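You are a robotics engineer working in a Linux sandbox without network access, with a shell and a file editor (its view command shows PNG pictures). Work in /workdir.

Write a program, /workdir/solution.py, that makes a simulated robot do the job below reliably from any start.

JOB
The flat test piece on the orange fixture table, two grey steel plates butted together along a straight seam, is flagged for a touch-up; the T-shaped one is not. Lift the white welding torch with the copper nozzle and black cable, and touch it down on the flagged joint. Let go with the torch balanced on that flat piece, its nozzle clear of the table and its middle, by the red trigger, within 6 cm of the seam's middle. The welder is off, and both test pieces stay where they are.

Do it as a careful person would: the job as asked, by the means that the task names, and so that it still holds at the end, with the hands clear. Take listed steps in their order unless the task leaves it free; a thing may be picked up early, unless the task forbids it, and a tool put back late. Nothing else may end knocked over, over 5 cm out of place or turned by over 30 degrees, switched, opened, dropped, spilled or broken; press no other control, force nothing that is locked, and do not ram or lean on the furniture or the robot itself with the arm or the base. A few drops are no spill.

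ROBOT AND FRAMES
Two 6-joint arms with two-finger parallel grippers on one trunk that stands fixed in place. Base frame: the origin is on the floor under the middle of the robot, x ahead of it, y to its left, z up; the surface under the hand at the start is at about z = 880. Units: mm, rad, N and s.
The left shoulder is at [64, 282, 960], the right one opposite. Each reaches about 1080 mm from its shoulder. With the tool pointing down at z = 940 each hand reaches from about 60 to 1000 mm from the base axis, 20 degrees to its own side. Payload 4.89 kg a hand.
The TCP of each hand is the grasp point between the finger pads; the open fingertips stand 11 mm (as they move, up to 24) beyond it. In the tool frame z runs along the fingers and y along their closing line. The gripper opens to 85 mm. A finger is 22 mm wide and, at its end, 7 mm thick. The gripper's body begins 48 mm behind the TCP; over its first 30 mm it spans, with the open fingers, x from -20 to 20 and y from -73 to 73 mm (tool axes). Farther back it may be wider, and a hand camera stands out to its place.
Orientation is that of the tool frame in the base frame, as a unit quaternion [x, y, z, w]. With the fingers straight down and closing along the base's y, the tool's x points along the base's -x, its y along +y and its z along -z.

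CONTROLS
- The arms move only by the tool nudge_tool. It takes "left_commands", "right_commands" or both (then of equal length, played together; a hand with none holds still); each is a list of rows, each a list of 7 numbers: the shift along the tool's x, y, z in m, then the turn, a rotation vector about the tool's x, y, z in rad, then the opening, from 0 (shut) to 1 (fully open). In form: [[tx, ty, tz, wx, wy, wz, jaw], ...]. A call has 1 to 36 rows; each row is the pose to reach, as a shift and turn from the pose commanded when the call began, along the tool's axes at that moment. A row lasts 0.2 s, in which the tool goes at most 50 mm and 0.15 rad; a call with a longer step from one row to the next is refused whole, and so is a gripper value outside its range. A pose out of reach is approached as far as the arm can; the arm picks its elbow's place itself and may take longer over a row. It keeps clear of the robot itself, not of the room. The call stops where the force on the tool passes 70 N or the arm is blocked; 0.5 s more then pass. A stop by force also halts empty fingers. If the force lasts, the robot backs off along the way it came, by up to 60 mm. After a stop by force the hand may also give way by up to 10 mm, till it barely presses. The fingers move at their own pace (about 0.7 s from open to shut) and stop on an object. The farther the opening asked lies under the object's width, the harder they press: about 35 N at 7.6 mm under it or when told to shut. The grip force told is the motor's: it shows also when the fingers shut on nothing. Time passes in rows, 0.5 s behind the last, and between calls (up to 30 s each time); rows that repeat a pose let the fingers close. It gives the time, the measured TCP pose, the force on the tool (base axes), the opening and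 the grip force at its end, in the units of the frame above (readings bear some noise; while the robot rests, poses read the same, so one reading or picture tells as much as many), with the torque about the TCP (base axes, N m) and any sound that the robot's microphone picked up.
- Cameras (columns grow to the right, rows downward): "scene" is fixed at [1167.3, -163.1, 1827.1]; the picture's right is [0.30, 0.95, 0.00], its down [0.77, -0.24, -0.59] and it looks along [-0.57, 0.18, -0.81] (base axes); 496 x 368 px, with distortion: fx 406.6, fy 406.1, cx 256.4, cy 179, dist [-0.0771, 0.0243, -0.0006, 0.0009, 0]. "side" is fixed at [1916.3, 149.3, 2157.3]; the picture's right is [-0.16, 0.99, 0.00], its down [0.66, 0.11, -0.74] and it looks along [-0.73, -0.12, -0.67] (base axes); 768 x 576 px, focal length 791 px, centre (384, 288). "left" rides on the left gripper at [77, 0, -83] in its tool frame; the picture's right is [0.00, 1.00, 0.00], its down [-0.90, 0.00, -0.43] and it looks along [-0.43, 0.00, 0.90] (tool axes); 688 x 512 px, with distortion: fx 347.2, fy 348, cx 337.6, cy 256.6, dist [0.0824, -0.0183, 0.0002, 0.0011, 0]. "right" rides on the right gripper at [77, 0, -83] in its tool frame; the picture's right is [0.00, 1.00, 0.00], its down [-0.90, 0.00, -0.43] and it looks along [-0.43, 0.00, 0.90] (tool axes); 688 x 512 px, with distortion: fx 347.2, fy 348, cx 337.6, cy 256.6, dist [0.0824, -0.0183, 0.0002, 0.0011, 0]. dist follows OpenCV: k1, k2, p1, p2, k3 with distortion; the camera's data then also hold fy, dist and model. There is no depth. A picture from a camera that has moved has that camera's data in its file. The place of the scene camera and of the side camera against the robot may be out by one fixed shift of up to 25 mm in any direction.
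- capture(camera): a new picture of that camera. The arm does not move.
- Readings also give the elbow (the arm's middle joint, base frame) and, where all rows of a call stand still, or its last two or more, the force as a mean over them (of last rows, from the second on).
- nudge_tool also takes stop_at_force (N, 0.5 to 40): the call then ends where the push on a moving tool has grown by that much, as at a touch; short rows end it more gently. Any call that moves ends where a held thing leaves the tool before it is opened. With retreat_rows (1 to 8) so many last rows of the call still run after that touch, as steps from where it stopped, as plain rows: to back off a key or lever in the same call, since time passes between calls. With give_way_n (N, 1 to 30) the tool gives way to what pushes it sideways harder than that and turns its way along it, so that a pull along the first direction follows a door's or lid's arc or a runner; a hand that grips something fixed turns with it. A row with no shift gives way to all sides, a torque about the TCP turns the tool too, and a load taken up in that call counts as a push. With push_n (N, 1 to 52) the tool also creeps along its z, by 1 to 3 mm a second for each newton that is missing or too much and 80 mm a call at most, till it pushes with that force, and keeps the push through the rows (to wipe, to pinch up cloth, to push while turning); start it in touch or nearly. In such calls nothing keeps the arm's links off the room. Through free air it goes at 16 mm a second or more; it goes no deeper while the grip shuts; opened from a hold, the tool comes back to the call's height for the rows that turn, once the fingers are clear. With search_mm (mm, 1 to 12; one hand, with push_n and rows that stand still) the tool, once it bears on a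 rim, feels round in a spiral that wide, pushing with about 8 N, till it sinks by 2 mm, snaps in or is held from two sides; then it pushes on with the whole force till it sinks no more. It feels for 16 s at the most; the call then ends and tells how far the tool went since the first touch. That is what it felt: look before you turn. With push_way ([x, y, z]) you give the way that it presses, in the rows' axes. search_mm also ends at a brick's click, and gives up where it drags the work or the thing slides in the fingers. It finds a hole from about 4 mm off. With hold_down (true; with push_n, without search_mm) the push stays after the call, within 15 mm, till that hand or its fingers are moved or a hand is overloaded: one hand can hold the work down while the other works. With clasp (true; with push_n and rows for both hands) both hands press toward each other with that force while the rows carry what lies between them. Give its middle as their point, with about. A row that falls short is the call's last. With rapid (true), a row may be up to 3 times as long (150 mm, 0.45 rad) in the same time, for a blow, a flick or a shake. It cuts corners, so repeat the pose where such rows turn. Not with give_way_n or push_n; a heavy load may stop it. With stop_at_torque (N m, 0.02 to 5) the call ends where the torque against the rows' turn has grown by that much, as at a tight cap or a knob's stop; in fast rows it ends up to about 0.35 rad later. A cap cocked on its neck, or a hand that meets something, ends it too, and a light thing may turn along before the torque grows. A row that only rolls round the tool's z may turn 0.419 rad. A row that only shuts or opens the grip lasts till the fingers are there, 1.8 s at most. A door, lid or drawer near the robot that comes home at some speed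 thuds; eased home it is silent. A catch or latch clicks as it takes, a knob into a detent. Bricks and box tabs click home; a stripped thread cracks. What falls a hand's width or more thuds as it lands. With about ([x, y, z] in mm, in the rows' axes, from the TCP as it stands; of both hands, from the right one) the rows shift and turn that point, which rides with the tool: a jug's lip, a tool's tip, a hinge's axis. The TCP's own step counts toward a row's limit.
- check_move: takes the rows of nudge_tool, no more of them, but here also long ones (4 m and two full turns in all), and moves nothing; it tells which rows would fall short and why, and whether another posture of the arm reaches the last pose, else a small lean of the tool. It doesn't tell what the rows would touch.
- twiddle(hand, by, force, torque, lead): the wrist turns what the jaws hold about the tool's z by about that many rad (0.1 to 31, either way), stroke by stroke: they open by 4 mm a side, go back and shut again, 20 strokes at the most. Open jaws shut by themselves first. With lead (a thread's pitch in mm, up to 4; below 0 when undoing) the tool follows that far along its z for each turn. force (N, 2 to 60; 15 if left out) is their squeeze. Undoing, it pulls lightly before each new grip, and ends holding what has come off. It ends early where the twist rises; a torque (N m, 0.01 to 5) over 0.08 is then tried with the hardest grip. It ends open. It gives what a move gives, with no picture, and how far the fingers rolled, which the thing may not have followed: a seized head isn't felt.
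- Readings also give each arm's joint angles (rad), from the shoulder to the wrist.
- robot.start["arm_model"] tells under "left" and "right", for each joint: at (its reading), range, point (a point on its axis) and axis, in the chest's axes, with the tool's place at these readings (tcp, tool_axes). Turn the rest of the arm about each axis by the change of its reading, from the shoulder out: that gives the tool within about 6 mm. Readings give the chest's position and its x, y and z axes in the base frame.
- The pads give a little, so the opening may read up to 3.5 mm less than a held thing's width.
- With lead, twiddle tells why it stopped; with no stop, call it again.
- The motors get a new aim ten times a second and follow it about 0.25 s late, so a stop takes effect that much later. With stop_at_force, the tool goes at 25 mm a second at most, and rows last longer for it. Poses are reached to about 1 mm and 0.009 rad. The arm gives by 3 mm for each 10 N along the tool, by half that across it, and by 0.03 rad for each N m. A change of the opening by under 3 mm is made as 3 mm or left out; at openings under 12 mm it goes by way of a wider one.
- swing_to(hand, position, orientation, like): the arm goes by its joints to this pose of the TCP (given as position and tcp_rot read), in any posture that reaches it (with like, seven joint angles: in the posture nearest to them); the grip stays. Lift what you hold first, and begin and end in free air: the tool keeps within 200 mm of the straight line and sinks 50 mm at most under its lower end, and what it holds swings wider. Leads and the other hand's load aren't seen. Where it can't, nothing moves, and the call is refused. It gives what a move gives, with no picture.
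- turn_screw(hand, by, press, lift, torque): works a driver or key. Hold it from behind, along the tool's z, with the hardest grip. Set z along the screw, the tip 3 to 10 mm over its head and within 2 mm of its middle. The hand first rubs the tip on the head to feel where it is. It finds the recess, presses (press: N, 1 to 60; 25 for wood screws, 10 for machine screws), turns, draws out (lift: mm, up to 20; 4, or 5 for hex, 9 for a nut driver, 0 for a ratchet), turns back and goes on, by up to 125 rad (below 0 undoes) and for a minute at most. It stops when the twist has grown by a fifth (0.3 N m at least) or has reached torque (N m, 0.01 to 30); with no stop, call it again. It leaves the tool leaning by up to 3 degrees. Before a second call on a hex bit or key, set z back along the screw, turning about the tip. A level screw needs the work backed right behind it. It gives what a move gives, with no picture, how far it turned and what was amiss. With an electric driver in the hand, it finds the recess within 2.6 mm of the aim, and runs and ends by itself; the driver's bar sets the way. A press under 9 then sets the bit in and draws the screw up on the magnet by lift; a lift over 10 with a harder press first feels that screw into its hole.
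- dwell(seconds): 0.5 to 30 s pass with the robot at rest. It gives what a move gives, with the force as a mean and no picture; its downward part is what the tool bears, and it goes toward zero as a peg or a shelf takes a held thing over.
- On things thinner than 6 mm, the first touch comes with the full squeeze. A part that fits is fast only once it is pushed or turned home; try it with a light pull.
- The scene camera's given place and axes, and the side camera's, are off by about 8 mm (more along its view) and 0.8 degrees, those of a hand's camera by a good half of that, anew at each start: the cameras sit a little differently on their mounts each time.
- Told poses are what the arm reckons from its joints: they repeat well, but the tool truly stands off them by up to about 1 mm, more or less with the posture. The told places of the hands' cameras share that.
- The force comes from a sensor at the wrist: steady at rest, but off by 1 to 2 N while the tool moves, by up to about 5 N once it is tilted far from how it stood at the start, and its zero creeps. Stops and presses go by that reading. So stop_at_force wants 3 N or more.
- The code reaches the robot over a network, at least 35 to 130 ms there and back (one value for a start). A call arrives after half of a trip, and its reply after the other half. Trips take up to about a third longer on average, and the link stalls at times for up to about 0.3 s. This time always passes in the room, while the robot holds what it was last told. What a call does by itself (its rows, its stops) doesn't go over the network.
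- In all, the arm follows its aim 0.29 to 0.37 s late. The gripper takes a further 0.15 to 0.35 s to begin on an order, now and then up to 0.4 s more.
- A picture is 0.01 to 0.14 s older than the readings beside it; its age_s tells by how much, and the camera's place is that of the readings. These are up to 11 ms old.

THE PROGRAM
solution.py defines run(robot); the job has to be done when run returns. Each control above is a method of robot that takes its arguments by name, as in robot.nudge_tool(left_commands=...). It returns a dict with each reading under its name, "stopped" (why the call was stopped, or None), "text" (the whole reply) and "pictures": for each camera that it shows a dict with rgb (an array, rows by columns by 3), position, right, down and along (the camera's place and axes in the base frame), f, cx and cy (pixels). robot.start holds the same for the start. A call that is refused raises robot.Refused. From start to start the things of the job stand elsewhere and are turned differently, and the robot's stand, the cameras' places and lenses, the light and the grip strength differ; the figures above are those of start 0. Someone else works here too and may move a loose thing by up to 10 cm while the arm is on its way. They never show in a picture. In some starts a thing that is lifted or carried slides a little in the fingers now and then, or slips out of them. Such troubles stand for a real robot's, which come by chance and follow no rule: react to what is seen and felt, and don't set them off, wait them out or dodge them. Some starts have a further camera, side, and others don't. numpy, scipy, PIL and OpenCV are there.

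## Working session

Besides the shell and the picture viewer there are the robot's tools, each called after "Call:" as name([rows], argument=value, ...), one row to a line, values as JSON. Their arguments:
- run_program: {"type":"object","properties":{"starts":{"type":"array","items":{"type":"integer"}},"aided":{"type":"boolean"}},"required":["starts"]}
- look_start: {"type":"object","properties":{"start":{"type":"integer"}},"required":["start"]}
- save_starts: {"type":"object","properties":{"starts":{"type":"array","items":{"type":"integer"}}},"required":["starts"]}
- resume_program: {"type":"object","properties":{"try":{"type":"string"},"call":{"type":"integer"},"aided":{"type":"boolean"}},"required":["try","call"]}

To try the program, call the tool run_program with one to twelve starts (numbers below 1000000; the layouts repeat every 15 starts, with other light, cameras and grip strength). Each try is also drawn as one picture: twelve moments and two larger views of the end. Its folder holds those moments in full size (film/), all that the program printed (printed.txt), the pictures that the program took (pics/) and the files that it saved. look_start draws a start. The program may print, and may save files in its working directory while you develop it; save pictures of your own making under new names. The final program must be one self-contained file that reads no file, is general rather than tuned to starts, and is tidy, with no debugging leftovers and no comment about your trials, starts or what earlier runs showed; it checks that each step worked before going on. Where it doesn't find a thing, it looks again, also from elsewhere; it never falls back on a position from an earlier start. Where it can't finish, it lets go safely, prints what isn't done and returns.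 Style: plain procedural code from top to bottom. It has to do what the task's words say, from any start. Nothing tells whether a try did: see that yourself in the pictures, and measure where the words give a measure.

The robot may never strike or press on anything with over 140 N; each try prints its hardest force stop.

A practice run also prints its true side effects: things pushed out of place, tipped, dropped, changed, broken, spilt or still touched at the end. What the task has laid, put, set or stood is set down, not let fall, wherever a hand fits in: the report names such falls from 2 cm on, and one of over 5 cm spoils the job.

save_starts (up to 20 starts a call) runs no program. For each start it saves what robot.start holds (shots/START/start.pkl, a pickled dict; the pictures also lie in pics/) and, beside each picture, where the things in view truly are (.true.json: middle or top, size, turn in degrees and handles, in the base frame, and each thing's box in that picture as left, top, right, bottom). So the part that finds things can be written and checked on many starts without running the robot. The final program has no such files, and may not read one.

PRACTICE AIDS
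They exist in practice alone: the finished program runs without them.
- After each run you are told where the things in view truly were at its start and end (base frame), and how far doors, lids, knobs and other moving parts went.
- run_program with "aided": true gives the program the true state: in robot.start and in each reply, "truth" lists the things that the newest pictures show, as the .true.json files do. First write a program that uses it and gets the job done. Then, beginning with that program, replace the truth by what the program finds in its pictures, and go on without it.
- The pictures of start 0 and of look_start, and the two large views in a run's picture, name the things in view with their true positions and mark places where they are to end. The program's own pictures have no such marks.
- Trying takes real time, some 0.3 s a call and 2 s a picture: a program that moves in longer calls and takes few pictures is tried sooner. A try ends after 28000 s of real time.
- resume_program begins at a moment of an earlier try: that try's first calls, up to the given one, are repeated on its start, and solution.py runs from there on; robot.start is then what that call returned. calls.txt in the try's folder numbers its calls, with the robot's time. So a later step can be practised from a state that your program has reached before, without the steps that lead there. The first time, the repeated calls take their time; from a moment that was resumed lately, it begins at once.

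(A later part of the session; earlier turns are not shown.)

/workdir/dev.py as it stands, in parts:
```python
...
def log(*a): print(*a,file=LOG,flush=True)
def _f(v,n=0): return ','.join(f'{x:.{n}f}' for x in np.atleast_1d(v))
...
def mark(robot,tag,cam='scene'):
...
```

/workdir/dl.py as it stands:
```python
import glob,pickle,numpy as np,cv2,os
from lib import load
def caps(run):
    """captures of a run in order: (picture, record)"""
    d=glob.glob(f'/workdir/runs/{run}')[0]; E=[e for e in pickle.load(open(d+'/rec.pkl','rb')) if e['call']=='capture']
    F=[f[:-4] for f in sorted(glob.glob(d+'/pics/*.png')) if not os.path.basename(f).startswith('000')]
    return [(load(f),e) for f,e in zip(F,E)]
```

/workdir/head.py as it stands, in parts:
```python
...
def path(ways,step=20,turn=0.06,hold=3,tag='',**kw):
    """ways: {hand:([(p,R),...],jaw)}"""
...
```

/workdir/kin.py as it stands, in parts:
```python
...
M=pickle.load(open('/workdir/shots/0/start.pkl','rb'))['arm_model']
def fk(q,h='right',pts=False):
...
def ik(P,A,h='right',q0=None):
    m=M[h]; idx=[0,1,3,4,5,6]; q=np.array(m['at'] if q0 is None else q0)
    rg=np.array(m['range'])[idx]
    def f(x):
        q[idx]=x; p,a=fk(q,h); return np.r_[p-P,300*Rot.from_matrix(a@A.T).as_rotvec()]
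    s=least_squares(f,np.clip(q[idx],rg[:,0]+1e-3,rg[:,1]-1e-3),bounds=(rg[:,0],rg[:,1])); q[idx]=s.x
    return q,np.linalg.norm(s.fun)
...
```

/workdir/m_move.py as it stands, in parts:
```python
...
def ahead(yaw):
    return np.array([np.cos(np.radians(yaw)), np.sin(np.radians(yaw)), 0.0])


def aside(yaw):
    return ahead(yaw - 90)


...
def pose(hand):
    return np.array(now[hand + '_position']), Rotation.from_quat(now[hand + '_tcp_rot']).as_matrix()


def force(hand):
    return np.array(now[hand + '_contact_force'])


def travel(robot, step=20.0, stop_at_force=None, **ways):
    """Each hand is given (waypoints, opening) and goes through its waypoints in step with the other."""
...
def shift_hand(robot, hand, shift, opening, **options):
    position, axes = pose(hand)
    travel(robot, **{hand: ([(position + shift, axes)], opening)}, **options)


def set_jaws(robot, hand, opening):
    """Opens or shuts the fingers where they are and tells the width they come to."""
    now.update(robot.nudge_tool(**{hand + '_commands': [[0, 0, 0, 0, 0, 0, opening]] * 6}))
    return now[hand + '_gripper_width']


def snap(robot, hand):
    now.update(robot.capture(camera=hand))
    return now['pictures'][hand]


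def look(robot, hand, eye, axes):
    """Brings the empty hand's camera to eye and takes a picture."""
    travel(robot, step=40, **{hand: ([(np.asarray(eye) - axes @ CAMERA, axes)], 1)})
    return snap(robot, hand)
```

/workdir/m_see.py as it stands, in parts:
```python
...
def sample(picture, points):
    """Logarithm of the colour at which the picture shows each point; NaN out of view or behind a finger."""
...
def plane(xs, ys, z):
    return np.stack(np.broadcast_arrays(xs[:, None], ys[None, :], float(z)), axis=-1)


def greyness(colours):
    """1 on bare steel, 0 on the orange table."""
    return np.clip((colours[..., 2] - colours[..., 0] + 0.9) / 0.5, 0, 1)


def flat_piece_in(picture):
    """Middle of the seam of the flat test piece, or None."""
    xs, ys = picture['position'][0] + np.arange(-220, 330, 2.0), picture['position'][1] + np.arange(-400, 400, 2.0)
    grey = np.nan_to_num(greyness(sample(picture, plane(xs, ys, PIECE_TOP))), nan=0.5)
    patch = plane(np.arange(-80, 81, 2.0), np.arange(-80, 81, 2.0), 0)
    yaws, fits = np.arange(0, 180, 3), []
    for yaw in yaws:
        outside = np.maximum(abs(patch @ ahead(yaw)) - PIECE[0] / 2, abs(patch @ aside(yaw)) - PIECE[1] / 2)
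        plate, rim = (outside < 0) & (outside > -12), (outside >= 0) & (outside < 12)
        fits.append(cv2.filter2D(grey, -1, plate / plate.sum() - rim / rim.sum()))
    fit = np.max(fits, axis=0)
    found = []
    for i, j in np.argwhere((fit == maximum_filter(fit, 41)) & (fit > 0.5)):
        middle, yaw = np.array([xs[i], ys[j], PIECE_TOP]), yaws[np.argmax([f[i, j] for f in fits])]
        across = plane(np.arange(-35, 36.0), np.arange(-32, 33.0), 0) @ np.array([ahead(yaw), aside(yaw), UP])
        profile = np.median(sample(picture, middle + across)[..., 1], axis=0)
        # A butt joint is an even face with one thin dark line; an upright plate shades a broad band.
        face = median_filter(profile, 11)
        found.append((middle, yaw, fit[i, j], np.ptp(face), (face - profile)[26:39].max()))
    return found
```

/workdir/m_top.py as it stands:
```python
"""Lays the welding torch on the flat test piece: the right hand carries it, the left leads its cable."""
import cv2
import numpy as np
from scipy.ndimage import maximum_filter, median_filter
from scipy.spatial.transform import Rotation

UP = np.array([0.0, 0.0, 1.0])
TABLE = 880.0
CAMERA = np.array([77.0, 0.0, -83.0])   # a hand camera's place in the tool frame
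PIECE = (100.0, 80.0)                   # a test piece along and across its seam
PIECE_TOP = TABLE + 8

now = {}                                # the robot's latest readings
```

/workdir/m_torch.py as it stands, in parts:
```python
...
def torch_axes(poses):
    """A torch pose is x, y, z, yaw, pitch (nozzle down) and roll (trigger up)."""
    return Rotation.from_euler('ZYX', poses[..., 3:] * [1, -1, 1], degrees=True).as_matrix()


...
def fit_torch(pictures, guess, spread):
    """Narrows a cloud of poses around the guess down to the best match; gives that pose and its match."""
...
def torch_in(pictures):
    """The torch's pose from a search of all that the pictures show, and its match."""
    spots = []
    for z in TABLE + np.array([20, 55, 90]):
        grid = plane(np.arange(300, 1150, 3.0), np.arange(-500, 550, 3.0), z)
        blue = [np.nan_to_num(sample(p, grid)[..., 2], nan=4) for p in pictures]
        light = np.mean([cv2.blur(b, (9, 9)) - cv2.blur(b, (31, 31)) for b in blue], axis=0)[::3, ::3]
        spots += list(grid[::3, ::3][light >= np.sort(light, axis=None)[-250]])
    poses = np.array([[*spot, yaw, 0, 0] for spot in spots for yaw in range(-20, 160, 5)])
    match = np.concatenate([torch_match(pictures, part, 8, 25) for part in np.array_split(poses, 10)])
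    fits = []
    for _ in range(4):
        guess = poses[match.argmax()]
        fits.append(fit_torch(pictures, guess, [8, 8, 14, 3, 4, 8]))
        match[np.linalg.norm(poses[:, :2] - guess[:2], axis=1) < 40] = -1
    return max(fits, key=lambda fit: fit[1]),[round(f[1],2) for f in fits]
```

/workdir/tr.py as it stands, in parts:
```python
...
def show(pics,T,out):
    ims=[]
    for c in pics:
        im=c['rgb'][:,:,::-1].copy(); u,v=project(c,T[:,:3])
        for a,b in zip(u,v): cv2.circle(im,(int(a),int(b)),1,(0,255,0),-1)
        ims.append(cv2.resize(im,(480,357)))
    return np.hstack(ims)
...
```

```bash
cd /workdir; cat > m_more.py <<'E'
def beam_edge_in(picture):
    """The x at which the nearer beam begins, from a picture taken beyond it; None where it doesn't show."""
    xs, ys = picture['position'][0] + np.arange(-320, -40, 2.0), picture['position'][1] + np.arange(30, 180, 3.0)
    grey = np.nan_to_num(greyness(sample(picture, plane(xs, ys, BEAM_TOP))), nan=0.5)
    steel = np.quantile(grey, 0.3, axis=1)
    rise = np.array([steel[i:i + 15].mean() - steel[i - 20:i].mean() for i in range(20, len(xs) - 15)])
    return xs[20 + rise.argmax()] - 1, rise.max()


def cable_in(pictures, xs, ys, zs):
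    """Follows a dark round cable along x through the given box: its points, and how clearly they show."""
    clear = np.zeros((len(xs), len(ys), len(zs)))
    for picture in pictures:
        for k, z in enumerate(zs):
            colours = sample(picture, plane(xs, ys, z))
            tint = 1 - np.exp(-np.ptp(colours, axis=-1))
            shade = colours.max(axis=-1) + 1.5 * tint
            flank = np.minimum(np.roll(shade, 7, axis=1), np.roll(shade, -7, axis=1))
            core = np.mean([np.roll(shade, i, axis=1) for i in range(-3, 4)], axis=0)
            clear[..., k] += np.nan_to_num(np.tanh(flank - core) - 0.5 * np.clip(tint - 0.15, 0, 0.3))
    best = [clear[0]]
    for layer in clear[1:]:
        best.append(layer + np.maximum(maximum_filter(best[-1], (5, 1)), maximum_filter(best[-1], (5, 3)) - 0.15))
    js, ks = np.indices(clear[0].shape)
    j, k = np.unravel_index(best[-1].argmax(), js.shape)
    points, seen = [], []
    for i in reversed(range(len(xs))):
        near = np.where((abs(js - j) <= 2) & (abs(ks - k) <= 1), best[i] - 0.15 * (ks != k), -np.inf)
        j, k = np.unravel_index(near.argmax(), js.shape)
        points.append((xs[i], ys[j], zs[k]))
        seen.append(clear[i, j, k])
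    return np.array(points), np.mean(seen)


E
sed -i "s/^PIECE_TOP = .*/&\nBEAM_TOP = TABLE + 70/" m_top.py
cat > tb.py <<'E'
import sys,json,time
from dl import *
for f in ('m_top','m_move','m_see','m_torch','m_more'): exec(open(f+'.py').read())
np.set_printoptions(suppress=True,precision=1,linewidth=200)
for run in sys.argv[1:]:
    C=caps(run); R=[(c,e) for c,e in C if e['args']['camera']=='right']; L=[c for c,e in C if e['args']['camera']=='left']
    H=[e['torch']['H'] for c,e in R if e['torch']][0]
    print(run,H[0]-251,beam_edge_in(R[1][0]))
    t=time.time(); P,q=cable_in(L[3:5],np.arange(795,956,4.),np.arange(H[1]+130,H[1]+500,2.),np.arange(960,1090,3.)); print(P[10],q,time.time()-t)
E
python3 tb.py 022_start12 022_start4; cat s3.txt
```

```text
022_start12 712.0 (np.float64(714.9), np.float32(0.97845787))
[915.  89. 993.] 1.14954299479652 0.169203519821167
022_start4 612.0 (np.float64(616.2), np.float32(0.94775355))
[915.  23. 987.] 1.3152146675601237 0.22191262245178223
```

```bash
cd /workdir; sleep 570; cat s3.txt
```

```text
12 (476, 79) first [11.8 11.2 10.4  7.7]
  11.8 dY=7 sc=-71 tt=0 l=228 ox=-134 oy=120 phi=24 lo=-20 zo=1096 phi2=-9 k=99 gz=980 ly=-1 lp=-8 tw=-39 ro=-5 
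   -> clr=13 mg=12,10,14 low=8 dist=37 ypr=67,0,1 F=2,0,0 M=-0.08,0.11,-0.02 kink=689,420,981 top=983,374,1014 beam=6 moved=1 pk=91 pen=0 G=908,402,980 ye=389 
   -> clr=14 mg=12,11,14 low=8 dist=37 ypr=66,0,2 F=1,1,0 M=-0.04,0.11,-0.16 kink=690,419,983 top=987,383,1016 beam=5 moved=1 pk=84 pen=0 G=908,402,980 ye=412
  11.5 dY=5 sc=-70 tt=-4 l=253 ox=-160 oy=184 phi=10 lo=-20 zo=1105 phi2=-9 k=100 gz=1004 ly=9 lp=-11 tw=-50 ro=-4 
   -> clr=13 mg=12,10,13 low=7 dist=34 ypr=67,1,3 F=2,-0,1 M=-0.07,0.25,0.06 kink=694,415,985 top=990,379,1012 beam=6 moved=1 pk=87 pen=0 G=963,390,1004 ye=407 
   -> clr=13 mg=12,11,14 low=7 dist=35 ypr=67,1,4 F=1,0,0 M=-0.03,0.20,-0.04 kink=693,415,985 top=991,386,1013 beam=5 moved=1 pk=90 pen=0 G=963,390,1004 ye=422
  top20 dY=7±1 sc=-72±5 tt=-6±4 l=239±18 ox=-126±27 oy=118±35 phi=14±8 lo=-17±4 zo=1096±16 phi2=-10±4 k=101±3 gz=990±10 ly=7±8 lp=-12±6 tw=-27±15 ro=-5±3
```

```bash
cd /workdir; cat > /tmp/r.py <<'E'
import sys; sys.path.insert(0,'/workdir')
from kin import *
from scipy.spatial.transform import Rotation
def tool(yaw,pitch=0,roll=0): return Rotation.from_euler('ZXY',[yaw,-roll,180-pitch],degrees=True).as_matrix()
for h in ('left','right'):
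    P,A,o=fk(np.array(M[h]['at']),h,True); print(h,[x.round().tolist() for x in o],P.round(),np.round(M[h]['axis'],2).tolist())
def mx(h,y,z,R):
    a,b=700,1100
    for _ in range(7):
        m=(a+b)/2
        if ik(np.array([m,y,z]),R,h)[1]<.5: a=m
        else: b=m
    return round(a)
for z in (1000,1100):
  for y in (80,350,600):
    print(z,y,[[mx('left',y,z,tool(0,p,r)) for r in (0,30)] for p in (12,20,28)])
E
python3 /tmp/r.py; cat s3.txt | tail -n +9
```

```text
left [[60.0, 420.0, 960.0], [64.0, 282.0, 960.0], [64.0, 282.0, 960.0], [142.0, 415.0, 1377.0], [533.0, 426.0, 1345.0], [536.0, 300.0, 1345.0], [636.0, 302.0, 1245.0]] [ 636.  303. 1103.] [[0.0, 0.0, -1.0], [-0.03, 1.0, 0.0], [0.0, 0.0, 0.0], [-0.03, 1.0, 0.0], [0.03, -1.0, 0.0], [1.0, 0.03, -0.0], [0.0, -0.0, 1.0]]
right [[60.0, -420.0, 960.0], [42.0, -283.0, 960.0], [42.0, -283.0, 960.0], [44.0, -415.0, 1385.0], [430.0, -365.0, 1426.0], [414.0, -239.0, 1426.0], [513.0, -226.0, 1326.0]] [ 513. -226. 1184.] [[0.0, 0.0, 1.0], [-0.13, 0.99, 0.0], [0.0, 0.0, 0.0], [-0.13, 0.99, 0.0], [0.13, -0.99, 0.0], [-0.99, -0.13, -0.0], [0.0, 0.0, -1.0]]
1000 80 [[925, 975], [962, 1006], [994, 1034]]
1000 350 [[991, 1000], [1025, 1038], [1059, 1069]]
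1000 600 [[975, 944], [1009, 988], [1044, 1025]]
1100 80 [[881, 941], [922, 975], [959, 1006]]
1100 350 [[950, 962], [991, 1003], [1025, 1041]]
1100 600 [[934, 903], [972, 947], [1009, 991]]
```

```bash
cd /workdir; sleep 575; cat s3.txt | tail -n +9 | cut -c1-220
```

```text
4 (448, 55) first [12.9 12.1 11.2  8.8]
  12.9 dY=7 sc=-70 tt=-18 l=260 ox=-138 oy=65 phi=-3 lo=18 zo=1102 phi2=5 k=98 gz=985 ly=4 lp=-7 tw=31 ro=-2 
   -> clr=14 mg=13,12,15 low=8 dist=26 ypr=65,0,2 F=3,1,1 M=-0.07,0.08,-0.01 kink=686,386,978 top=983,367,1007 beam=5 moved=1 pk=74 pen=0 G=953,418,985 ye=416 
   -> clr=14 mg=13,12,15 low=7 dist=26 ypr=64,0,4 F=3,1,1 M=-0.04,0.10,-0.15 kink=689,381,982 top=987,362,1013 beam=4 moved=2 pk=69 pen=0 G=952,418,985 ye=417
  12.7 dY=7 sc=-68 tt=-19 l=217 ox=-160 oy=43 phi=10 lo=13 zo=1097 phi2=8 k=99 gz=981 ly=0 lp=-21 tw=15 ro=-4 
   -> clr=14 mg=13,12,14 low=8 dist=26 ypr=65,0,2 F=4,1,1 M=-0.04,0.13,-0.10 kink=686,384,979 top=984,363,1009 beam=5 moved=2 pk=77 pen=0 G=908,428,981 ye=411 
   -> clr=14 mg=13,12,14 low=7 dist=26 ypr=64,0,4 F=4,2,0 M=-0.01,0.12,-0.19 kink=689,380,982 top=987,359,1014 beam=4 moved=2 pk=74 pen=0 G=907,428,981 ye=411
  top20 dY=6±1 sc=-70±6 tt=-18±3 l=230±20 ox=-135±23 oy=59±46 phi=10±9 lo=9±6 zo=1100±10 phi2=2±5 k=97±3 gz=989±13 ly=-1±8 lp=-9±7 tw=38±11 ro=-7±2
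11 (472, 215) first [12.8 11.7 10.7  7.1]
  12.8 dY=7 sc=-72 tt=-27 l=210 ox=-20 oy=166 phi=17 lo=-7 zo=1094 phi2=2 k=103 gz=971 ly=3 lp=-10 tw=18 ro=-6 
   -> clr=14 mg=13,11,14 low=8 dist=21 ypr=72,-0,1 F=3,1,-0 M=-0.05,0.10,-0.11 kink=685,565,978 top=982,537,1008 beam=6 moved=1 pk=76 pen=0 G=912,589,971 ye=546 
   -> clr=14 mg=13,12,15 low=8 dist=22 ypr=71,-0,3 F=3,1,-0 M=-0.00,0.08,-0.19 kink=686,564,978 top=984,546,1006 beam=5 moved=2 pk=69 pen=0 G=912,589,971 ye=565
  12.7 dY=7 sc=-75 tt=-25 l=226 ox=-50 oy=161 phi=12 lo=7 zo=1083 phi2=-1 k=102 gz=966 ly=-1 lp=-13 tw=31 ro=0 
   -> clr=14 mg=13,12,14 low=8 dist=20 ypr=72,0,2 F=3,0,2 M=-0.13,0.11,0.06 kink=687,566,979 top=984,534,1003 beam=7 moved=1 pk=88 pen=0 G=914,577,966 ye=538 
   -> clr=14 mg=13,12,15 low=8 dist=21 ypr=71,0,3 F=3,1,1 M=-0.09,0.08,-0.04 kink=688,566,980 top=986,544,1003 beam=5 moved=1 pk=82 pen=0 G=914,577,966 ye=560
  top20 dY=7±1 sc=-76±6 tt=-21±6 l=224±22 ox=-41±19 oy=134±32 phi=17±6 lo=-1±8 zo=1087±15 phi2=-4±6 k=101±2 gz=971±7 ly=1±7 lp=-7±5 tw=21±12 ro=-1±2
```

```bash
cd /workdir; python3 - <<'E'
s=open('m_see.py').read()
s=s.replace('''def flat_piece_in(picture):
    """Middle of the seam of the flat test piece, or None."""''','''def plates_in(picture):
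    """The test pieces in the picture, the flattest first: middle, yaw and flatness (above 0 for a butt joint)."""''')
s=s.replace('''        profile = np.median(sample(picture, middle + across)[..., 1], axis=0)
''','''        profile = np.median(np.nan_to_num(sample(picture, middle + across)[..., 1]), axis=0)
''')
s=s.replace('''        found.append((middle, yaw, fit[i, j], np.ptp(face), (face - profile)[26:39].max()))
    return found
''','''        found.append((middle, yaw, (face - profile)[26:39].max() - np.ptp(face)))
    return sorted(found, key=lambda plate: -plate[2])


def plate_near(picture, place, distance):
    return next((plate for plate in plates_in(picture) if np.linalg.norm(plate[0] - place) < distance), None)
''')
open('m_see.py','w').write(s)
s=open('m_torch.py').read()
s=s.replace("return max(fits, key=lambda fit: fit[1]),[round(f[1],2) for f in fits]","return max(fits, key=lambda fit: fit[1])")
open('m_torch.py','w').write(s)
s=open('m_more.py').read()
s=s.replace("return xs[20 + rise.argmax()] - 1, rise.max()","return xs[20 + rise.argmax()] - 4 if rise.max() > 0.6 else None")
open('m_more.py','w').write(s)
E
cat > m_job.py <<'E'
# ---------------------------------------------------------------- finding things

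def find_beam(robot):
    for eye in ((830, -430, 1220), (830, -250, 1220), (740, -330, 1230)):
        edge = beam_edge_in(look(robot, 'right', eye, tool(85)))
        if edge is not None:
            return edge
    raise RuntimeError('the beam was not found')


def find_piece(robot):
    """Middle of the flat piece's seam. Close looks from opposite sides cancel the camera's own offset."""
    for eye in ((430, 110, 1280), (540, 260, 1280), (400, -20, 1300), (420, 420, 1300)):
        for place, _, _ in plates_in(look(robot, 'left', eye, tool(0, -10))):
            close = [plate_near(look(robot, 'left', place + [-40, 0, 290] - 70 * ahead(yaw), tool(yaw)), place, 40)
                     for yaw in (85, -85)]
            if None not in close and close[0][2] + close[1][2] > 0:
                return (close[0][0] + close[1][0]) / 2
    raise RuntimeError('the flat test piece was not found')


def find_torch(robot, first):
    """The torch's pose, from pairs of views along the table, the pair nearest to first before the others."""
    stations = [(765, -400), (620, -250), (480, -250), (520, -20), (700, -100)]
    for x, y in sorted(stations, key=lambda station: np.hypot(station[0] - first[0], station[1] + 200 - first[1])):
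        torch, match = torch_in([look(robot, 'right', (x + dx, y - dx / 2, 1225), tool(85)) for dx in (65, -65)])
        note('torch', torch, match)
        if match > 0.33:
            return torch
    raise RuntimeError('the torch was not found')


# ---------------------------------------------------------------- the torch

def holds(hand):
    return 10 < now[hand + '_gripper_width'] < 46 and now[hand + '_finger_force'] > 5


def carrying(position, yaw, pitch=0.0):
    """The right hand's pose with the handle at position; far out, the wrist leans back to stay in reach."""
    stretch = np.hypot(position[0] - 60, position[1] + 420) + 0.25 * (position[2] - TABLE)
    return position, tool(yaw, GRIP_PITCH + pitch, np.clip((stretch - 925) / 4, 0, 12))


def pick_up(robot, torch, edge):
    # A last look from just above, in case it was moved meanwhile.
    yaw = torch[3]
    eye = torch[:3] - 150 * ahead(yaw) - 30 * aside(yaw) + 200 * UP
    picture = look(robot, 'right', eye, carrying(eye + 60 * aside(yaw), yaw, -15)[1])
    if torch[2] < TABLE + 26:
        torch = np.array([*torch[:2], TABLE + 16, yaw, 0, 0])
    torch, match = fit_torch([picture], torch, [12, 12, 0.3, 4, 0.3, 1])
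    note('close', torch, match)
    if match < 0.4:
        raise RuntimeError('the torch is no longer where it was seen')
    yaw = torch[3]
    grasp, axes = carrying(torch[:3] + 2 * ahead(yaw) + 8 * UP, yaw, torch[4])
    travel(robot, step=40, right=([(grasp + 50 * UP, axes)], 0.8))
    travel(robot, stop_at_force=20, right=([(grasp, axes)], 0.8))
    now['right_zero'] = force('right')
    if not 30 < set_jaws(robot, 'right', 0) < 44:
        set_jaws(robot, 'right', 0.8)
        raise RuntimeError('the fingers missed the handle')
    mark(robot, 'shut', 'right')
    # The nozzle droops as it leaves the table: turn it away from the beam so that it can't hook under it.
    nozzle = torch[:3] + torch_axes(torch) @ [-259, 65, 0]
    yaw += 3 if 0 < nozzle[0] - edge - BEAM_WIDTH < 45 else 0
    lift = [grasp + [3, 0, 10], grasp + [3, 0, 45], np.array([grasp[0] - 10, grasp[1], max(TABLE + 135, grasp[2] + 50)])]
    travel(robot, right=([carrying(p, yaw, torch[4] * share) for p, share in zip(lift, (1, 1, 0))], 0))


def hand_yaw(hand):
    closing = pose(hand)[1][:, 1]
    return np.degrees(np.arctan2(-closing[0], closing[1]))


def to_bend(yaw):
    """From the handle to the set bend in the cable, which a resting torch has on top of a beam."""
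    return 340 * ahead(yaw) + 58 * aside(yaw)


def draw_back(robot, edge):
    """Turns the torch into line with its cable, then pulls the cable in over the beams, clear of everything."""
    start, start_yaw = pose('right')[0], hand_yaw('right')
    bend = start + to_bend(start_yaw)
    end = np.array([min(edge - 252, 410), min(bend[1] - 210, 120), TABLE + 110])
    turned = np.array([bend[0] + 25, end[1] + to_bend(29)[1], TABLE + 165])
    way = []
    for u in np.arange(1, 6) / 5:
        yaw = start_yaw + (33 - start_yaw) * u
        way.append(carrying((bend + (turned - bend) * u - to_bend(yaw)) * [1, 1, 0] + turned[2] * UP, yaw))
    way += [carrying((way[-1][0] + end) / 2 + 15 * UP, 30), carrying(end, 29)]
    travel(robot, right=(way, 0))
    mark(robot, 'stage', 'right')


def grip_offset(robot):
    """How far toward the cable of the handle's middle the right hand has it."""
    position, yaw = pose('right')[0], hand_yaw('right')
    torch, match = fit_torch([snap(robot, 'right')], [*(position - 12 * UP), yaw, 4, 5], [9, 9, 4, 2, 4, 5])
    note('hand', torch, match, (position - torch[:3]) @ ahead(yaw))
    if not holds('right'):
        raise RuntimeError('the torch has slipped out of the hand')
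    return (position - torch[:3]) @ ahead(yaw) if match > 0.25 else 0.0


# ---------------------------------------------------------------- the cable

def take_cable(robot):
    """The left hand grips the cable LEAD mm behind its bend."""
    bend = pose('right')[0] + to_bend(hand_yaw('right'))
    x, y = bend[0] + LEAD, bend[1]
    pictures = []
    for sideways in ((110, 0), (220,), (330, -60)):
        pictures += [look(robot, 'left', (x - 215, y + dy, TABLE + 300), tool(0, CABLE_PITCH)) for dy in sideways]
        points, clear = cable_in(pictures, np.arange(x - 120, x + 41, 4.0), np.arange(y - 130, y + 330, 2.0),
                                 TABLE + np.arange(70, 210, 3.0))
        near = points[abs(points[:, 0] - x) <= 30]
        slope, place = np.polyfit(near[:, 0] - x, near, 1)
        note('cable', place, slope, clear)
        if clear < 0.75:
            continue
        axes = tool(np.degrees(np.arctan(slope[1])), CABLE_PITCH)
        travel(robot, step=40, left=([(place - 70 * axes[:, 2], axes)], 0.7))
        travel(robot, stop_at_force=20, left=([(place + 2 * UP, axes)], 0.7))
        now['left_zero'] = force('left')
        if 12 < set_jaws(robot, 'left', 0) < 26:
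            mark(robot, 'grip', None)
            return
        drop_hand(robot, 'left')
    raise RuntimeError('the cable was not caught')


def drop_hand(robot, hand):
    """Opens the hand just enough and draws it off what it held."""
    set_jaws(robot, hand, 0.52)
    set_jaws(robot, hand, 0.7)
    shift_hand(robot, hand, max(60, TABLE + 170 - pose(hand)[0][2]) * UP, 0.7)


def let_cable_go(robot):
    """Follows the cable's sideways pull till it is slack, so that it doesn't spring when it is let go."""
    along = ahead(hand_yaw('left'))
    for _ in range(4):
        pull = force('left') - now['left_zero']
        sideways = pull - (pull @ along) * along
        note('ease', pose('left')[0], pull)
        if np.linalg.norm(sideways) < 2:
            break
        shift_hand(robot, 'left', np.clip(5 * sideways, -20, 20) + 0.5 * (pull @ along) * along, 0)
    drop_hand(robot, 'left')


def lay_down(robot, piece, edge, offset):
    """Both hands swing torch and cable across; the left feeds the cable back and low over the beam, so that
    it lies there slack instead of arching up and tipping the torch on to its nozzle."""
    q = Q
    side = min(q['side'], edge - 69 - piece[0])
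    yaw = np.degrees(np.arccos((edge - 13 - piece[0] - side) / 355)) + q['dY']
    handle = piece + q['sc'] * ahead(yaw) + side * aside(yaw)
    start, start_yaw = pose('right')[0], hand_yaw('right')
    grip, grip_yaw = pose('left')[0], hand_yaw('left')
    over = np.array([handle[0] + q['ox'], min(handle[1] + q['oy'], 420), q['zo'] - 55])
    lead_from, lead_to = grip - start - to_bend(start_yaw), 0.97 * LEAD * ahead(q['phi']) + 55 * UP
    right, left = [], []
    for u in np.arange(1, 7) / 6:
        share = np.array([u, u, min(1, 2.5 * u)])
        place, turn = start + (over - start) * share, start_yaw + (yaw - start_yaw) * u
        right.append((place, tool(turn, GRIP_PITCH)))
        left.append((place + to_bend(turn) + lead_from + (lead_to - lead_from) * share,
                     tool(grip_yaw + (q['phi'] + q['lo'] - grip_yaw) * u, CABLE_PITCH)))
    travel(robot, right=(right, 0), left=(left, 0))
    mark(robot, 'over')
    offset = grip_offset(robot)
    hand, axes = handle + offset * ahead(yaw) + 32 * UP, tool(yaw, GRIP_PITCH, q['ro'])
    grip = (handle + to_bend(yaw) + q['k'] * LEAD * ahead(q['phi2'])) * [1, 1, 0] + (q['gz'] + 2) * UP
    lead = tool(q['phi2'] + q['ly'], CABLE_PITCH + q['lp'], -q['tw'])
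    travel(robot, right=([(hand + 30 * UP, axes)], 0), left=([(grip + 25 * UP, lead)], 0))
    travel(robot, step=8, right=([(hand, axes)], 0), left=([(grip, lead)], 0))
    mark(robot, 'down')


def bear_down(robot):
    """Lowers the right hand till what lies under the torch carries it, and a little more."""
    for _ in range(25):
        missing = 6 - (force('right') - now['right_zero'])[2]
        if missing < 2.5:
            return
        shift_hand(robot, 'right', -min(0.4 * missing, 6) * UP, 0)
    raise RuntimeError('the torch met nothing to rest on')


def fault_in_rest(robot, handle, yaw, piece):
    """What is wrong with the way the torch lies, or None."""
    centre = handle - 100 * ahead(yaw) - 25 * aside(yaw)
    pictures = [look(robot, 'right', centre * [1, 1, 0] + (TABLE + 245) * UP - back * aside(yaw), tool(yaw - 90))
                for back in (5, 105)]
    torch, match = fit_torch(pictures, [*handle[:2], TABLE + 25, yaw, 0, 0], [12, 12, 5, 5, 2, 6])
    plate = plate_near(pictures[0], piece, 120)
    note('rest', torch, match, plate and plate[0])
    if match < 0.3 or plate is None:
        return 'the torch is not seen on the flat piece'
    middle, seat, nozzle, ring, tail = torch[:3] + np.array(
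        [[-85, 30, 0], [-75, 0, -16.5], [-250, 57, -10], [-202, 16, -13], [80, 0, -13]]) @ torch_axes(torch).T
    note('  ', middle - plate[0], seat, [p[2] - seat[2] + 8 for p in (nozzle, ring, tail)])
    if np.linalg.norm((middle - plate[0])[:2]) > 50:
        return 'the torch lies too far from the seam'
    if min(nozzle[2], ring[2], tail[2]) - seat[2] + PIECE_TOP - TABLE < 3:
        return 'the torch touches the table'
    return None


def park(robot, hand):
    position = pose(hand)[0]
    aim = np.array([600, 620 if hand == 'left' else -330, 1200])
    travel(robot, step=40, **{hand: ([(np.array([*position[:2], max(position[2], 1100)]), pose(hand)[1]), (aim, tool(0))], 1)})


def run(robot):
    now.update(robot.start)
    edge = find_beam(robot)
    piece = find_piece(robot)
    note('found', edge, piece)
    park(robot, 'left')
    torch = find_torch(robot, (900, -150))
    pick_up(robot, torch, edge)
    draw_back(robot, edge)
    offset = grip_offset(robot)
    take_cable(robot)
    lay_down(robot, piece, edge, offset)
    bear_down(robot)
    mark(robot, 'press')
    let_cable_go(robot)
    mark(robot, 'Lup')
    park(robot, 'left')
    handle, yaw = pose('right')[0], hand_yaw('right')
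    drop_hand(robot, 'right')
    mark(robot, 'free')
    note(fault_in_rest(robot, handle, yaw, piece))
    park(robot, 'right')


Q = dict(dY=7, sc=72, side=15, ox=-80, oy=90, phi=12, lo=0, zo=1090, phi2=0, k=1.0, gz=982, ly=0, lp=-9, tw=0, ro=3)
E
cat > m_top.py <<'E'
"""Lays the welding torch on the flat test piece: the right hand carries it, the left leads its cable."""
import cv2
import numpy as np
from scipy.ndimage import maximum_filter, median_filter
from scipy.spatial.transform import Rotation

# Lengths are in mm and angles in degrees, in the base frame.
UP = np.array([0.0, 0.0, 1.0])
TABLE = 880.0
CAMERA = np.array([77.0, 0.0, -83.0])   # a hand camera's place in the tool frame
PIECE = (100.0, 80.0)                   # a test piece along and across its seam
PIECE_TOP = TABLE + 8
BEAM_WIDTH, BEAM_TOP = 120.0, TABLE + 70
GRIP_PITCH, CABLE_PITCH = 20.0, 26.0    # lean of the hands along the handle and along the cable
LEAD = 240.0                            # the left hand's place on the cable, behind its bend

now = {}                                # the robot's latest readings


E
cat >> dev.py <<'E'
def note(*a): log(*[_f(x,2 if np.abs(x).max()<2 else 0) if isinstance(x,(np.ndarray,list,float,np.floating)) else x for x in a])
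E
cat > mk.sh <<'E'
cat m_top.py m_move.py m_see.py m_torch.py m_more.py m_job.py dev.py > solution.py; python3 -c "import ast;ast.parse(open('solution.py').read())"
E
sh mk.sh; tail -n +25 s3.txt | grep -v '\->' | cut -c1-220
```

```text
(no output)
```

Call:
run_program(starts=[19,27,21], aided=true)

```text
start 19: the program ran to its end; ended at 111 s after 59 calls; force stops 0; side effects: none; picture: runs/023_start19/film.png
truly, at the start (base frame, mm): welding torch middle [819.0, -263.0, 896.0], turned -50.0 degrees; butt joint test piece middle [398.0, -45.0, 884.0], turned -132.0 degrees; steel beam workpiece middle [672.0, 165.0, 925.0], turned -90.0 degrees; clamp piston rod middle [490.0, -485.0, 968.0], slid to -0.1 (shut -4.0, open 50.0); toggle clamp arm middle [580.0, -485.0, 1013.0], turned to -0.1 degrees (shut -3.0, open 78.0); side pusher pad middle [757.0, -85.0, 930.0], slid to 1.0 (shut -22.0, open 3.0); side pusher pad middle [757.0, 375.0, 930.0], slid to 1.0 (shut -22.0, open 3.0); T-joint test piece middle [445.0, 340.0, 902.0], turned -90.0 degrees; clamp valve lever middle [259.0, -356.0, 848.0], turned to 50.0 degrees (shut -50.0, open 50.0); side pusher valve lever middle [259.0, -201.0, 848.0], turned to 50.0 degrees (shut -50.0, open 50.0); welding torch nozzle middle [784.0, -403.0, 896.0], turned -50.0 degrees; end pusher valve lever middle [259.0, -549.0, 848.0], turned to -50.0 degrees (shut -50.0, open 50.0); steel beam workpiece middle [1022.0, 165.0, 925.0], turned -90.0 degrees; side pusher pad middle [757.0, -565.0, 930.0], slid to 1.0 (shut -22.0, open 3.0); welding torch trigger middle [830.0, -225.0, 896.0], slid to -0.0 (shut 0.0, open 4.0); clamp piston rod middle [840.0, -485.0, 968.0], slid to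 -0.1 (shut -4.0, open 50.0)
truly, at the end (base frame, mm): welding torch middle [384.0, -40.0, 904.0], turned -71.0 degrees; butt joint test piece middle [398.0, -45.0, 884.0], turned -132.0 degrees; toggle clamp arm middle [581.0, 745.0, 1013.0], turned to -0.1 degrees (shut -3.0, open 78.0); toggle clamp arm middle [580.0, -485.0, 1013.0], turned to -0.1 degrees (shut -3.0, open 78.0); clamp piston rod middle [490.0, 745.0, 968.0], slid to -0.1 (shut -4.0, open 50.0); clamp piston rod middle [490.0, -485.0, 968.0], slid to -0.1 (shut -4.0, open 50.0); clamp piston rod middle [840.0, -485.0, 968.0], slid to -0.1 (shut -4.0, open 50.0); side pusher pad middle [757.0, 820.0, 930.0], slid to 1.0 (shut -22.0, open 3.0); side pusher pad middle [757.0, -565.0, 930.0], slid to 1.0 (shut -22.0, open 3.0); side pusher pad middle [757.0, 375.0, 930.0], slid to 1.0 (shut -22.0, open 3.0); side pusher pad middle [757.0, -85.0, 930.0], slid to 1.0 (shut -22.0, open 3.0); toggle clamp arm middle [930.0, -485.0, 1013.0], turned to -0.1 degrees (shut -3.0, open 78.0); T-joint test piece middle [445.0, 340.0, 902.0], turned -90.0 degrees
truly, parts that move: clamp piston rod slides from -4 (shut) to 50 (open) mm: -0.1 at the start, -0.1 to -0.1 on the way, -0.1 at the end; toggle clamp arm turns from -3 (shut) to 78 (open) degrees: -0.1 at the start, -0.1 to -0.1 on the way, -0.1 at the end; side pusher pad slides from -22 (shut) to 3 (open) mm: 1 at the start, 0.9 to 1 on the way, 1 at the end; clamp valve lever turns from -50 (shut) to 50 (open) degrees: 50 at the start, 50 to 50 on the way, 50 at the end; side pusher valve lever turns from -50 (shut) to 50 (open) degrees: 50 at the start, 50 to 50 on the way, 50 at the end; end pusher valve lever turns from -50 (shut) to 50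 (open) degrees: -50 at the start, -50 to -50 on the way, -50 at the end; welding torch trigger slides from 0 (shut) to 4 (open) mm: -0 at the start, -0 to -0 on the way, -0 at the end; toggle clamp arm turns from -3 (shut) to 78 (open) degrees: -0.1 at the start, -0.1 to -0.1 on the way, -0.1 at the end

start 27: the program ran to its end; ended at 118 s after 58 calls; force stops 0; side effects: none; picture: runs/023_start27/film.png
truly, at the start (base frame, mm): welding torch middle [919.0, -214.0, 896.0], turned -50.0 degrees; butt joint test piece middle [526.0, 29.0, 884.0], turned -143.0 degrees; clamp piston rod middle [590.0, -435.0, 968.0], slid to -0.1 (shut -4.0, open 50.0); toggle clamp arm middle [680.0, -435.0, 1013.0], turned to -0.1 degrees (shut -3.0, open 78.0); steel beam workpiece middle [772.0, 215.0, 925.0], turned -90.0 degrees; clamp valve lever middle [359.0, -306.0, 848.0], turned to 50.0 degrees (shut -50.0, open 50.0); side pusher valve lever middle [359.0, -151.0, 848.0], turned to 50.0 degrees (shut -50.0, open 50.0); T-joint test piece middle [545.0, 390.0, 902.0], turned -90.0 degrees; end pusher valve lever middle [359.0, -499.0, 848.0], turned to -50.0 degrees (shut -50.0, open 50.0); side pusher pad middle [857.0, -35.0, 930.0], slid to 1.0 (shut -22.0, open 3.0); welding torch nozzle middle [884.0, -353.0, 896.0], turned -50.0 degrees
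truly, at the end (base frame, mm): welding torch middle [508.0, 28.0, 903.0], turned -66.0 degrees; butt joint test piece middle [526.0, 29.0, 884.0], turned -143.0 degrees; toggle clamp arm middle [680.0, -435.0, 1013.0], turned to -0.1 degrees (shut -3.0, open 78.0); clamp piston rod middle [590.0, -435.0, 968.0], slid to -0.1 (shut -4.0, open 50.0); T-joint test piece middle [545.0, 390.0, 902.0], turned -90.0 degrees; welding torch nozzle middle [436.0, -97.0, 896.0], turned -66.0 degrees; side pusher pad middle [857.0, -515.0, 930.0], slid to 1.0 (shut -22.0, open 3.0); side pusher pad middle [857.0, 425.0, 930.0], slid to 1.0 (shut -22.0, open 3.0); clamp valve lever middle [359.0, -306.0, 848.0], turned to 50.0 degrees (shut -50.0, open 50.0); clamp piston rod middle [940.0, -435.0, 968.0], slid to -0.1 (shut -4.0, open 50.0)
truly, parts that move: clamp piston rod slides from -4 (shut) to 50 (open) mm: -0.1 at the start, -0.1 to -0.1 on the way, -0.1 at the end; toggle clamp arm turns from -3 (shut) to 78 (open) degrees: -0.1 at the start, -0.1 to -0.1 on the way, -0.1 at the end; clamp valve lever turns from -50 (shut) to 50 (open) degrees: 50 at the start, 50 to 50 on the way, 50 at the end; side pusher valve lever turns from -50 (shut) to 50 (open) degrees: 50 at the start, 50 to 50 on the way, 50 at the end; end pusher valve lever turns from -50 (shut) to 50 (open) degrees: -50 at the start, -50 to -50 on the way, -50 at the end; side pusher pad slides from -22 (shut) to 3 (open) mm: 1 at the start, 0.9 to 1 on the way, 1 at the end; toggle clamp arm turns from -3 (shut) to 78 (open) degrees: -0.1 at the start, -0.1 to -0.1 on the way, -0.1 at the end; toggle clamp arm turns from -3 (shut) to 78 (open) degrees: -0.1 at the start, -0.1 to -0.1 on the way, -0.1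 at the end

start 21: the program crashed; ended at 81 s after 35 calls; force stops 0; side effects: torch cable is still touched; torch was dropped, not set down; picture: runs/023_start21/film.png
truly, at the start (base frame, mm): welding torch middle [869.0, -213.0, 896.0], turned -50.0 degrees; butt joint test piece middle [590.0, 234.0, 884.0], turned -169.0 degrees; steel beam workpiece middle [721.0, 215.0, 925.0], turned -90.0 degrees; side pusher pad middle [807.0, 425.0, 930.0], slid to 1.0 (shut -22.0, open 3.0); T-joint test piece middle [495.0, 390.0, 902.0], turned -90.0 degrees; toggle clamp arm middle [631.0, -435.0, 1013.0], turned to -0.1 degrees (shut -3.0, open 78.0); clamp piston rod middle [540.0, -435.0, 968.0], slid to -0.1 (shut -4.0, open 50.0); side pusher pad middle [807.0, -35.0, 930.0], slid to 1.0 (shut -22.0, open 3.0); side pusher valve lever middle [309.0, -151.0, 848.0], turned to 50.0 degrees (shut -50.0, open 50.0); clamp valve lever middle [309.0, -306.0, 848.0], turned to 50.0 degrees (shut -50.0, open 50.0); welding torch trigger middle [880.0, -175.0, 896.0], slid to -0.0 (shut 0.0, open 4.0); welding torch nozzle middle [834.0, -353.0, 896.0], turned -50.0 degrees
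truly, at the end (base frame, mm): welding torch middle [417.0, 162.0, 885.0], turned -80.0 degrees; butt joint test piece middle [590.0, 234.0, 884.0], turned -169.0 degrees; welding torch trigger middle [444.0, 192.0, 888.0], slid to -0.0 (shut 0.0, open 4.0); side pusher pad middle [807.0, 425.0, 930.0], slid to 1.0 (shut -22.0, open 3.0); T-joint test piece middle [495.0, 390.0, 902.0], turned -90.0 degrees; welding torch nozzle middle [323.0, 54.0, 877.0], turned -80.0 degrees; steel beam workpiece middle [721.0, 215.0, 925.0], turned -90.0 degrees; side pusher pad middle [1157.0, 425.0, 930.0], slid to 1.0 (shut -22.0, open 3.0); torch cable middle [1110.0, 306.0, 902.0]; steel beam workpiece middle [1071.0, 215.0, 925.0], turned -90.0 degrees; side pusher valve lever middle [309.0, -151.0, 848.0], turned to 50.0 degrees (shut -50.0, open 50.0); side pusher pad middle [807.0, -35.0, 930.0], slid to 1.0 (shut -22.0, open 3.0); toggle clamp arm middle [631.0, 795.0, 1013.0], turned to -0.1 degrees (shut -3.0, open 78.0)
truly, parts that move: side pusher pad slides from -22 (shut) to 3 (open) mm: 1 at the start, 0.9 to 1 on the way, 1 at the end; toggle clamp arm turns from -3 (shut) to 78 (open) degrees: -0.1 at the start, -0.1 to -0.1 on the way, -0.1 at the end; clamp piston rod slides from -4 (shut) to 50 (open) mm: -0.1 at the start, -0.1 to -0.1 on the way, -0.1 at the end; side pusher valve lever turns from -50 (shut) to 50 (open) degrees: 50 at the start, 50 to 50 on the way, 50 at the end; clamp valve lever turns from -50 (shut) to 50 (open) degrees: 50 at the start, 50 to 50 on the way, 50 at the end; welding torch trigger slides from 0 (shut) to 4 (open) mm: -0 at the start, -0 to -0 on the way, -0 at the end; toggle clamp arm turns from -3 (shut) to 78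 (open) degrees: -0.1 at the start, -0.1 to -0.1 on the way, -0.1 at the end; toggle clamp arm turns from -3 (shut) to 78 (open) degrees: -0.1 at the start, -0.1 to -0.1 on the way, -0.1 at the end
Traceback (most recent call last):
  File "solution.py", line 542, in run
    def run(robot): _run(Spy(robot))
                    ~~~~^^^^^^^^^^^^
  File "solution.py", line 490, in run
    lay_down(robot, piece, edge, offset)
    ~~~~~~~~^^^^^^^^^^^^^^^^^^^^^^^^^^^^
  File "solution.py", line 432, in lay_down
    travel(robot, right=(right, 0), left=(left, 0))
    ~~~~~~^^^^^^^^^^^^^^^^^^^^^^^^^^^^^^^^^^^^^^^^^
  File "solution.py", line 63, in travel
    raise RuntimeError('a move was stopped: ' + now['stopped'])
RuntimeError: a move was stopped: stopped in row 24 (right hand): the held thing left the tool; the commanded pose is now the measured one
```

```bash
cd /workdir; for s in 19 27 21; do echo == $s; cat runs/023_start$s/log.txt; done; cat s3.txt | grep -v '\->' | tail -n +13| cut -c1-220
```

```text
== 19
found 609 399,-43,888
torch 863,-188,902,80,2,4 0.75
close 863,-188,893,80,0,9 0.77
shut   c18 t36 R 863,-186,905 w37 F -1.6,-2.3,9.1 T 864,-185,896 ypr 79.6,0.0,0.0 clr 6 nz 896
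stage  c21 t46 R 358,-67,990 w37 F 9.1,2.1,-12.4 T 359,-67,982 ypr 28.6,-1.1,1.1 clr 98 nz 987
hand 352,-68,984,31,-4,-7 0.47 5
cable 922,32,999 1.00,-0.27,-0.29 1.21
grip   c30 t60 R 357,-68,990 w37 F 9.6,0.9,-12.3 L 922,32,1001 w15 F -2.4,-2.0,0.9
over   c31 t67 R 361,107,1033 w37 F 2.3,1.3,-11.0 L 783,440,1090 w18 F 6.9,-8.8,1.0 T 362,108,1023 ypr 65.5,3.7,1.2 clr 118 nz 1009
hand 360,106,1027,66,7,-3 0.48 0.91
down   c35 t72 R 442,17,922 w37 F 1.7,3.5,-6.4 L 874,305,985 w15 F 0.9,-5.8,5.7 T 444,17,912 ypr 65.8,5.2,-1.7 clr -3 nz 890 d 20
press  c41 t78 R 443,18,914 w37 F 2.2,2.3,6.2 L 874,304,985 w15 F 0.9,-5.9,4.8 T 445,18,904 ypr 65.7,-0.1,-0.6 clr 14 nz 904 d 20
ease 874,304,985 2,-4,4
ease 877,286,1002 10,-1,2
ease 880,279,1011 1,-3,2
ease 883,268,1018 8,0,1
Lup    c48 t90 R 445,17,914 w37 F 4.3,0.8,5.8 T 446,17,905 ypr 64.4,0.1,-0.6 clr 14 nz 904 d 20
free   c53 t101 T 453,17,907 ypr 58.8,2.0,0.0 clr 8 nz 899 d 20
rest 451,19,903,59,-0,-6 0.64 395,-43,888
   -14,4,13 413,-46,887 10,11,10
None
== 27
found 706 527,29,888
torch 962,-137,903,80,-0,1 0.54
close 961,-137,897,80,-0,-0 0.76
shut   c18 t38 R 960,-135,908 w37 F 0.4,0.5,5.5 T 962,-135,896 ypr 80.3,0.0,0.0 clr 6 nz 896
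stage  c22 t50 R 410,-15,990 w36 F 13.4,1.9,-12.3 T 411,-15,974 ypr 28.2,5.2,10.9 clr 72 nz 961
hand 403,-15,981,30,3,-2 0.40 6
cable 976,74,1001 1.00,-0.17,0.07 1.09
grip   c31 t66 R 410,-15,990 w36 F 11.2,1.1,-12.5 L 976,74,1003 w15 F 0.2,-1.3,0.3
over   c32 t73 R 480,184,1029 w36 F 2.2,0.2,-11.4 L 872,531,1093 w19 F 10.3,-11.0,-0.1 T 481,185,1009 ypr 71.5,18.6,11.0 clr 50 nz 944
hand 479,185,1022,72,17,-5 0.39 -0.33
down   c36 t78 R 565,94,927 w36 F 1.4,5.8,2.0 L 964,399,985 w15 F -1.2,-7.3,5.9 T 566,94,907 ypr 71.7,1.4,6.9 clr 18 nz 906 d 23
press  c40 t83 R 565,94,924 w36 F 1.6,3.6,4.7 L 964,399,985 w15 F 0.5,-7.2,6.1 T 566,93,905 ypr 71.7,-0.1,6.3 clr 22 nz 910 d 24
ease 964,399,985 1,-5,6
ease 966,378,1003 -0,-5,4
ease 970,359,1021 6,-2,2
ease 973,348,1030 5,-2,1
Lup    c47 t96 R 566,93,924 w36 F 3.4,1.9,3.2 T 568,92,905 ypr 69.9,-0.2,5.8 clr 22 nz 910 d 23
free   c52 t108 T 571,91,908 ypr 64.4,3.0,0.0 clr 5 nz 896 d 22
rest 569,96,909,65,2,3 0.64 523,32,888
   -17,-1,20 537,29,890 13,9,16
None
== 21
found 664 591,234,888
torch 912,-131,888,81,-1,-4 0.67
close 913,-132,894,81,2,4 0.72
shut   c22 t50 R 913,-130,905 w37 F -0.8,0.6,3.8 T 913,-135,896 ypr 80.2,0.0,0.0 clr 6 nz 896
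stage  c25 t60 R 410,-14,989 w37 F 8.5,1.9,-11.6 T 411,-13,964 ypr 29.4,12.8,16.8 clr 35 nz 925
hand 414,-12,963,31,16,4 0.40 -4
cable 975,54,1003 1.00,-0.25,-0.35 1.07
grip   c34 t75 R 410,-14,989 w37 F 8.2,2.1,-11.7 L 975,54,1005 w18 F 0.7,0.6,-1.2
STOP 35 stopped in row 24 (right hand): the held thing left the tool; the commanded pose is now the measured
9 (567, 98) first [12.4 10.5  9.1  6.7]
  12.4 dY=6 sc=-70 tt=-7 l=217 ox=30 oy=180 phi=45 lo=-4 zo=1089 phi2=11 k=102 gz=976 ly=-3 lp=-2 tw=11 ro=5 
  11.9 dY=5 sc=-67 tt=-6 l=243 ox=30 oy=200 phi=36 lo=-9 zo=1067 phi2=2 k=102 gz=980 ly=5 lp=-19 tw=32 ro=3 
  top20 dY=6±2 sc=-70±6 tt=-5±3 l=212±25 ox=1±19 oy=173±32 phi=32±10 lo=-0±9 zo=1073±14 phi2=12±8 k=100±5 gz=976±8 ly=-1±6 lp=-8±6 tw=16±14 ro=2±2
```

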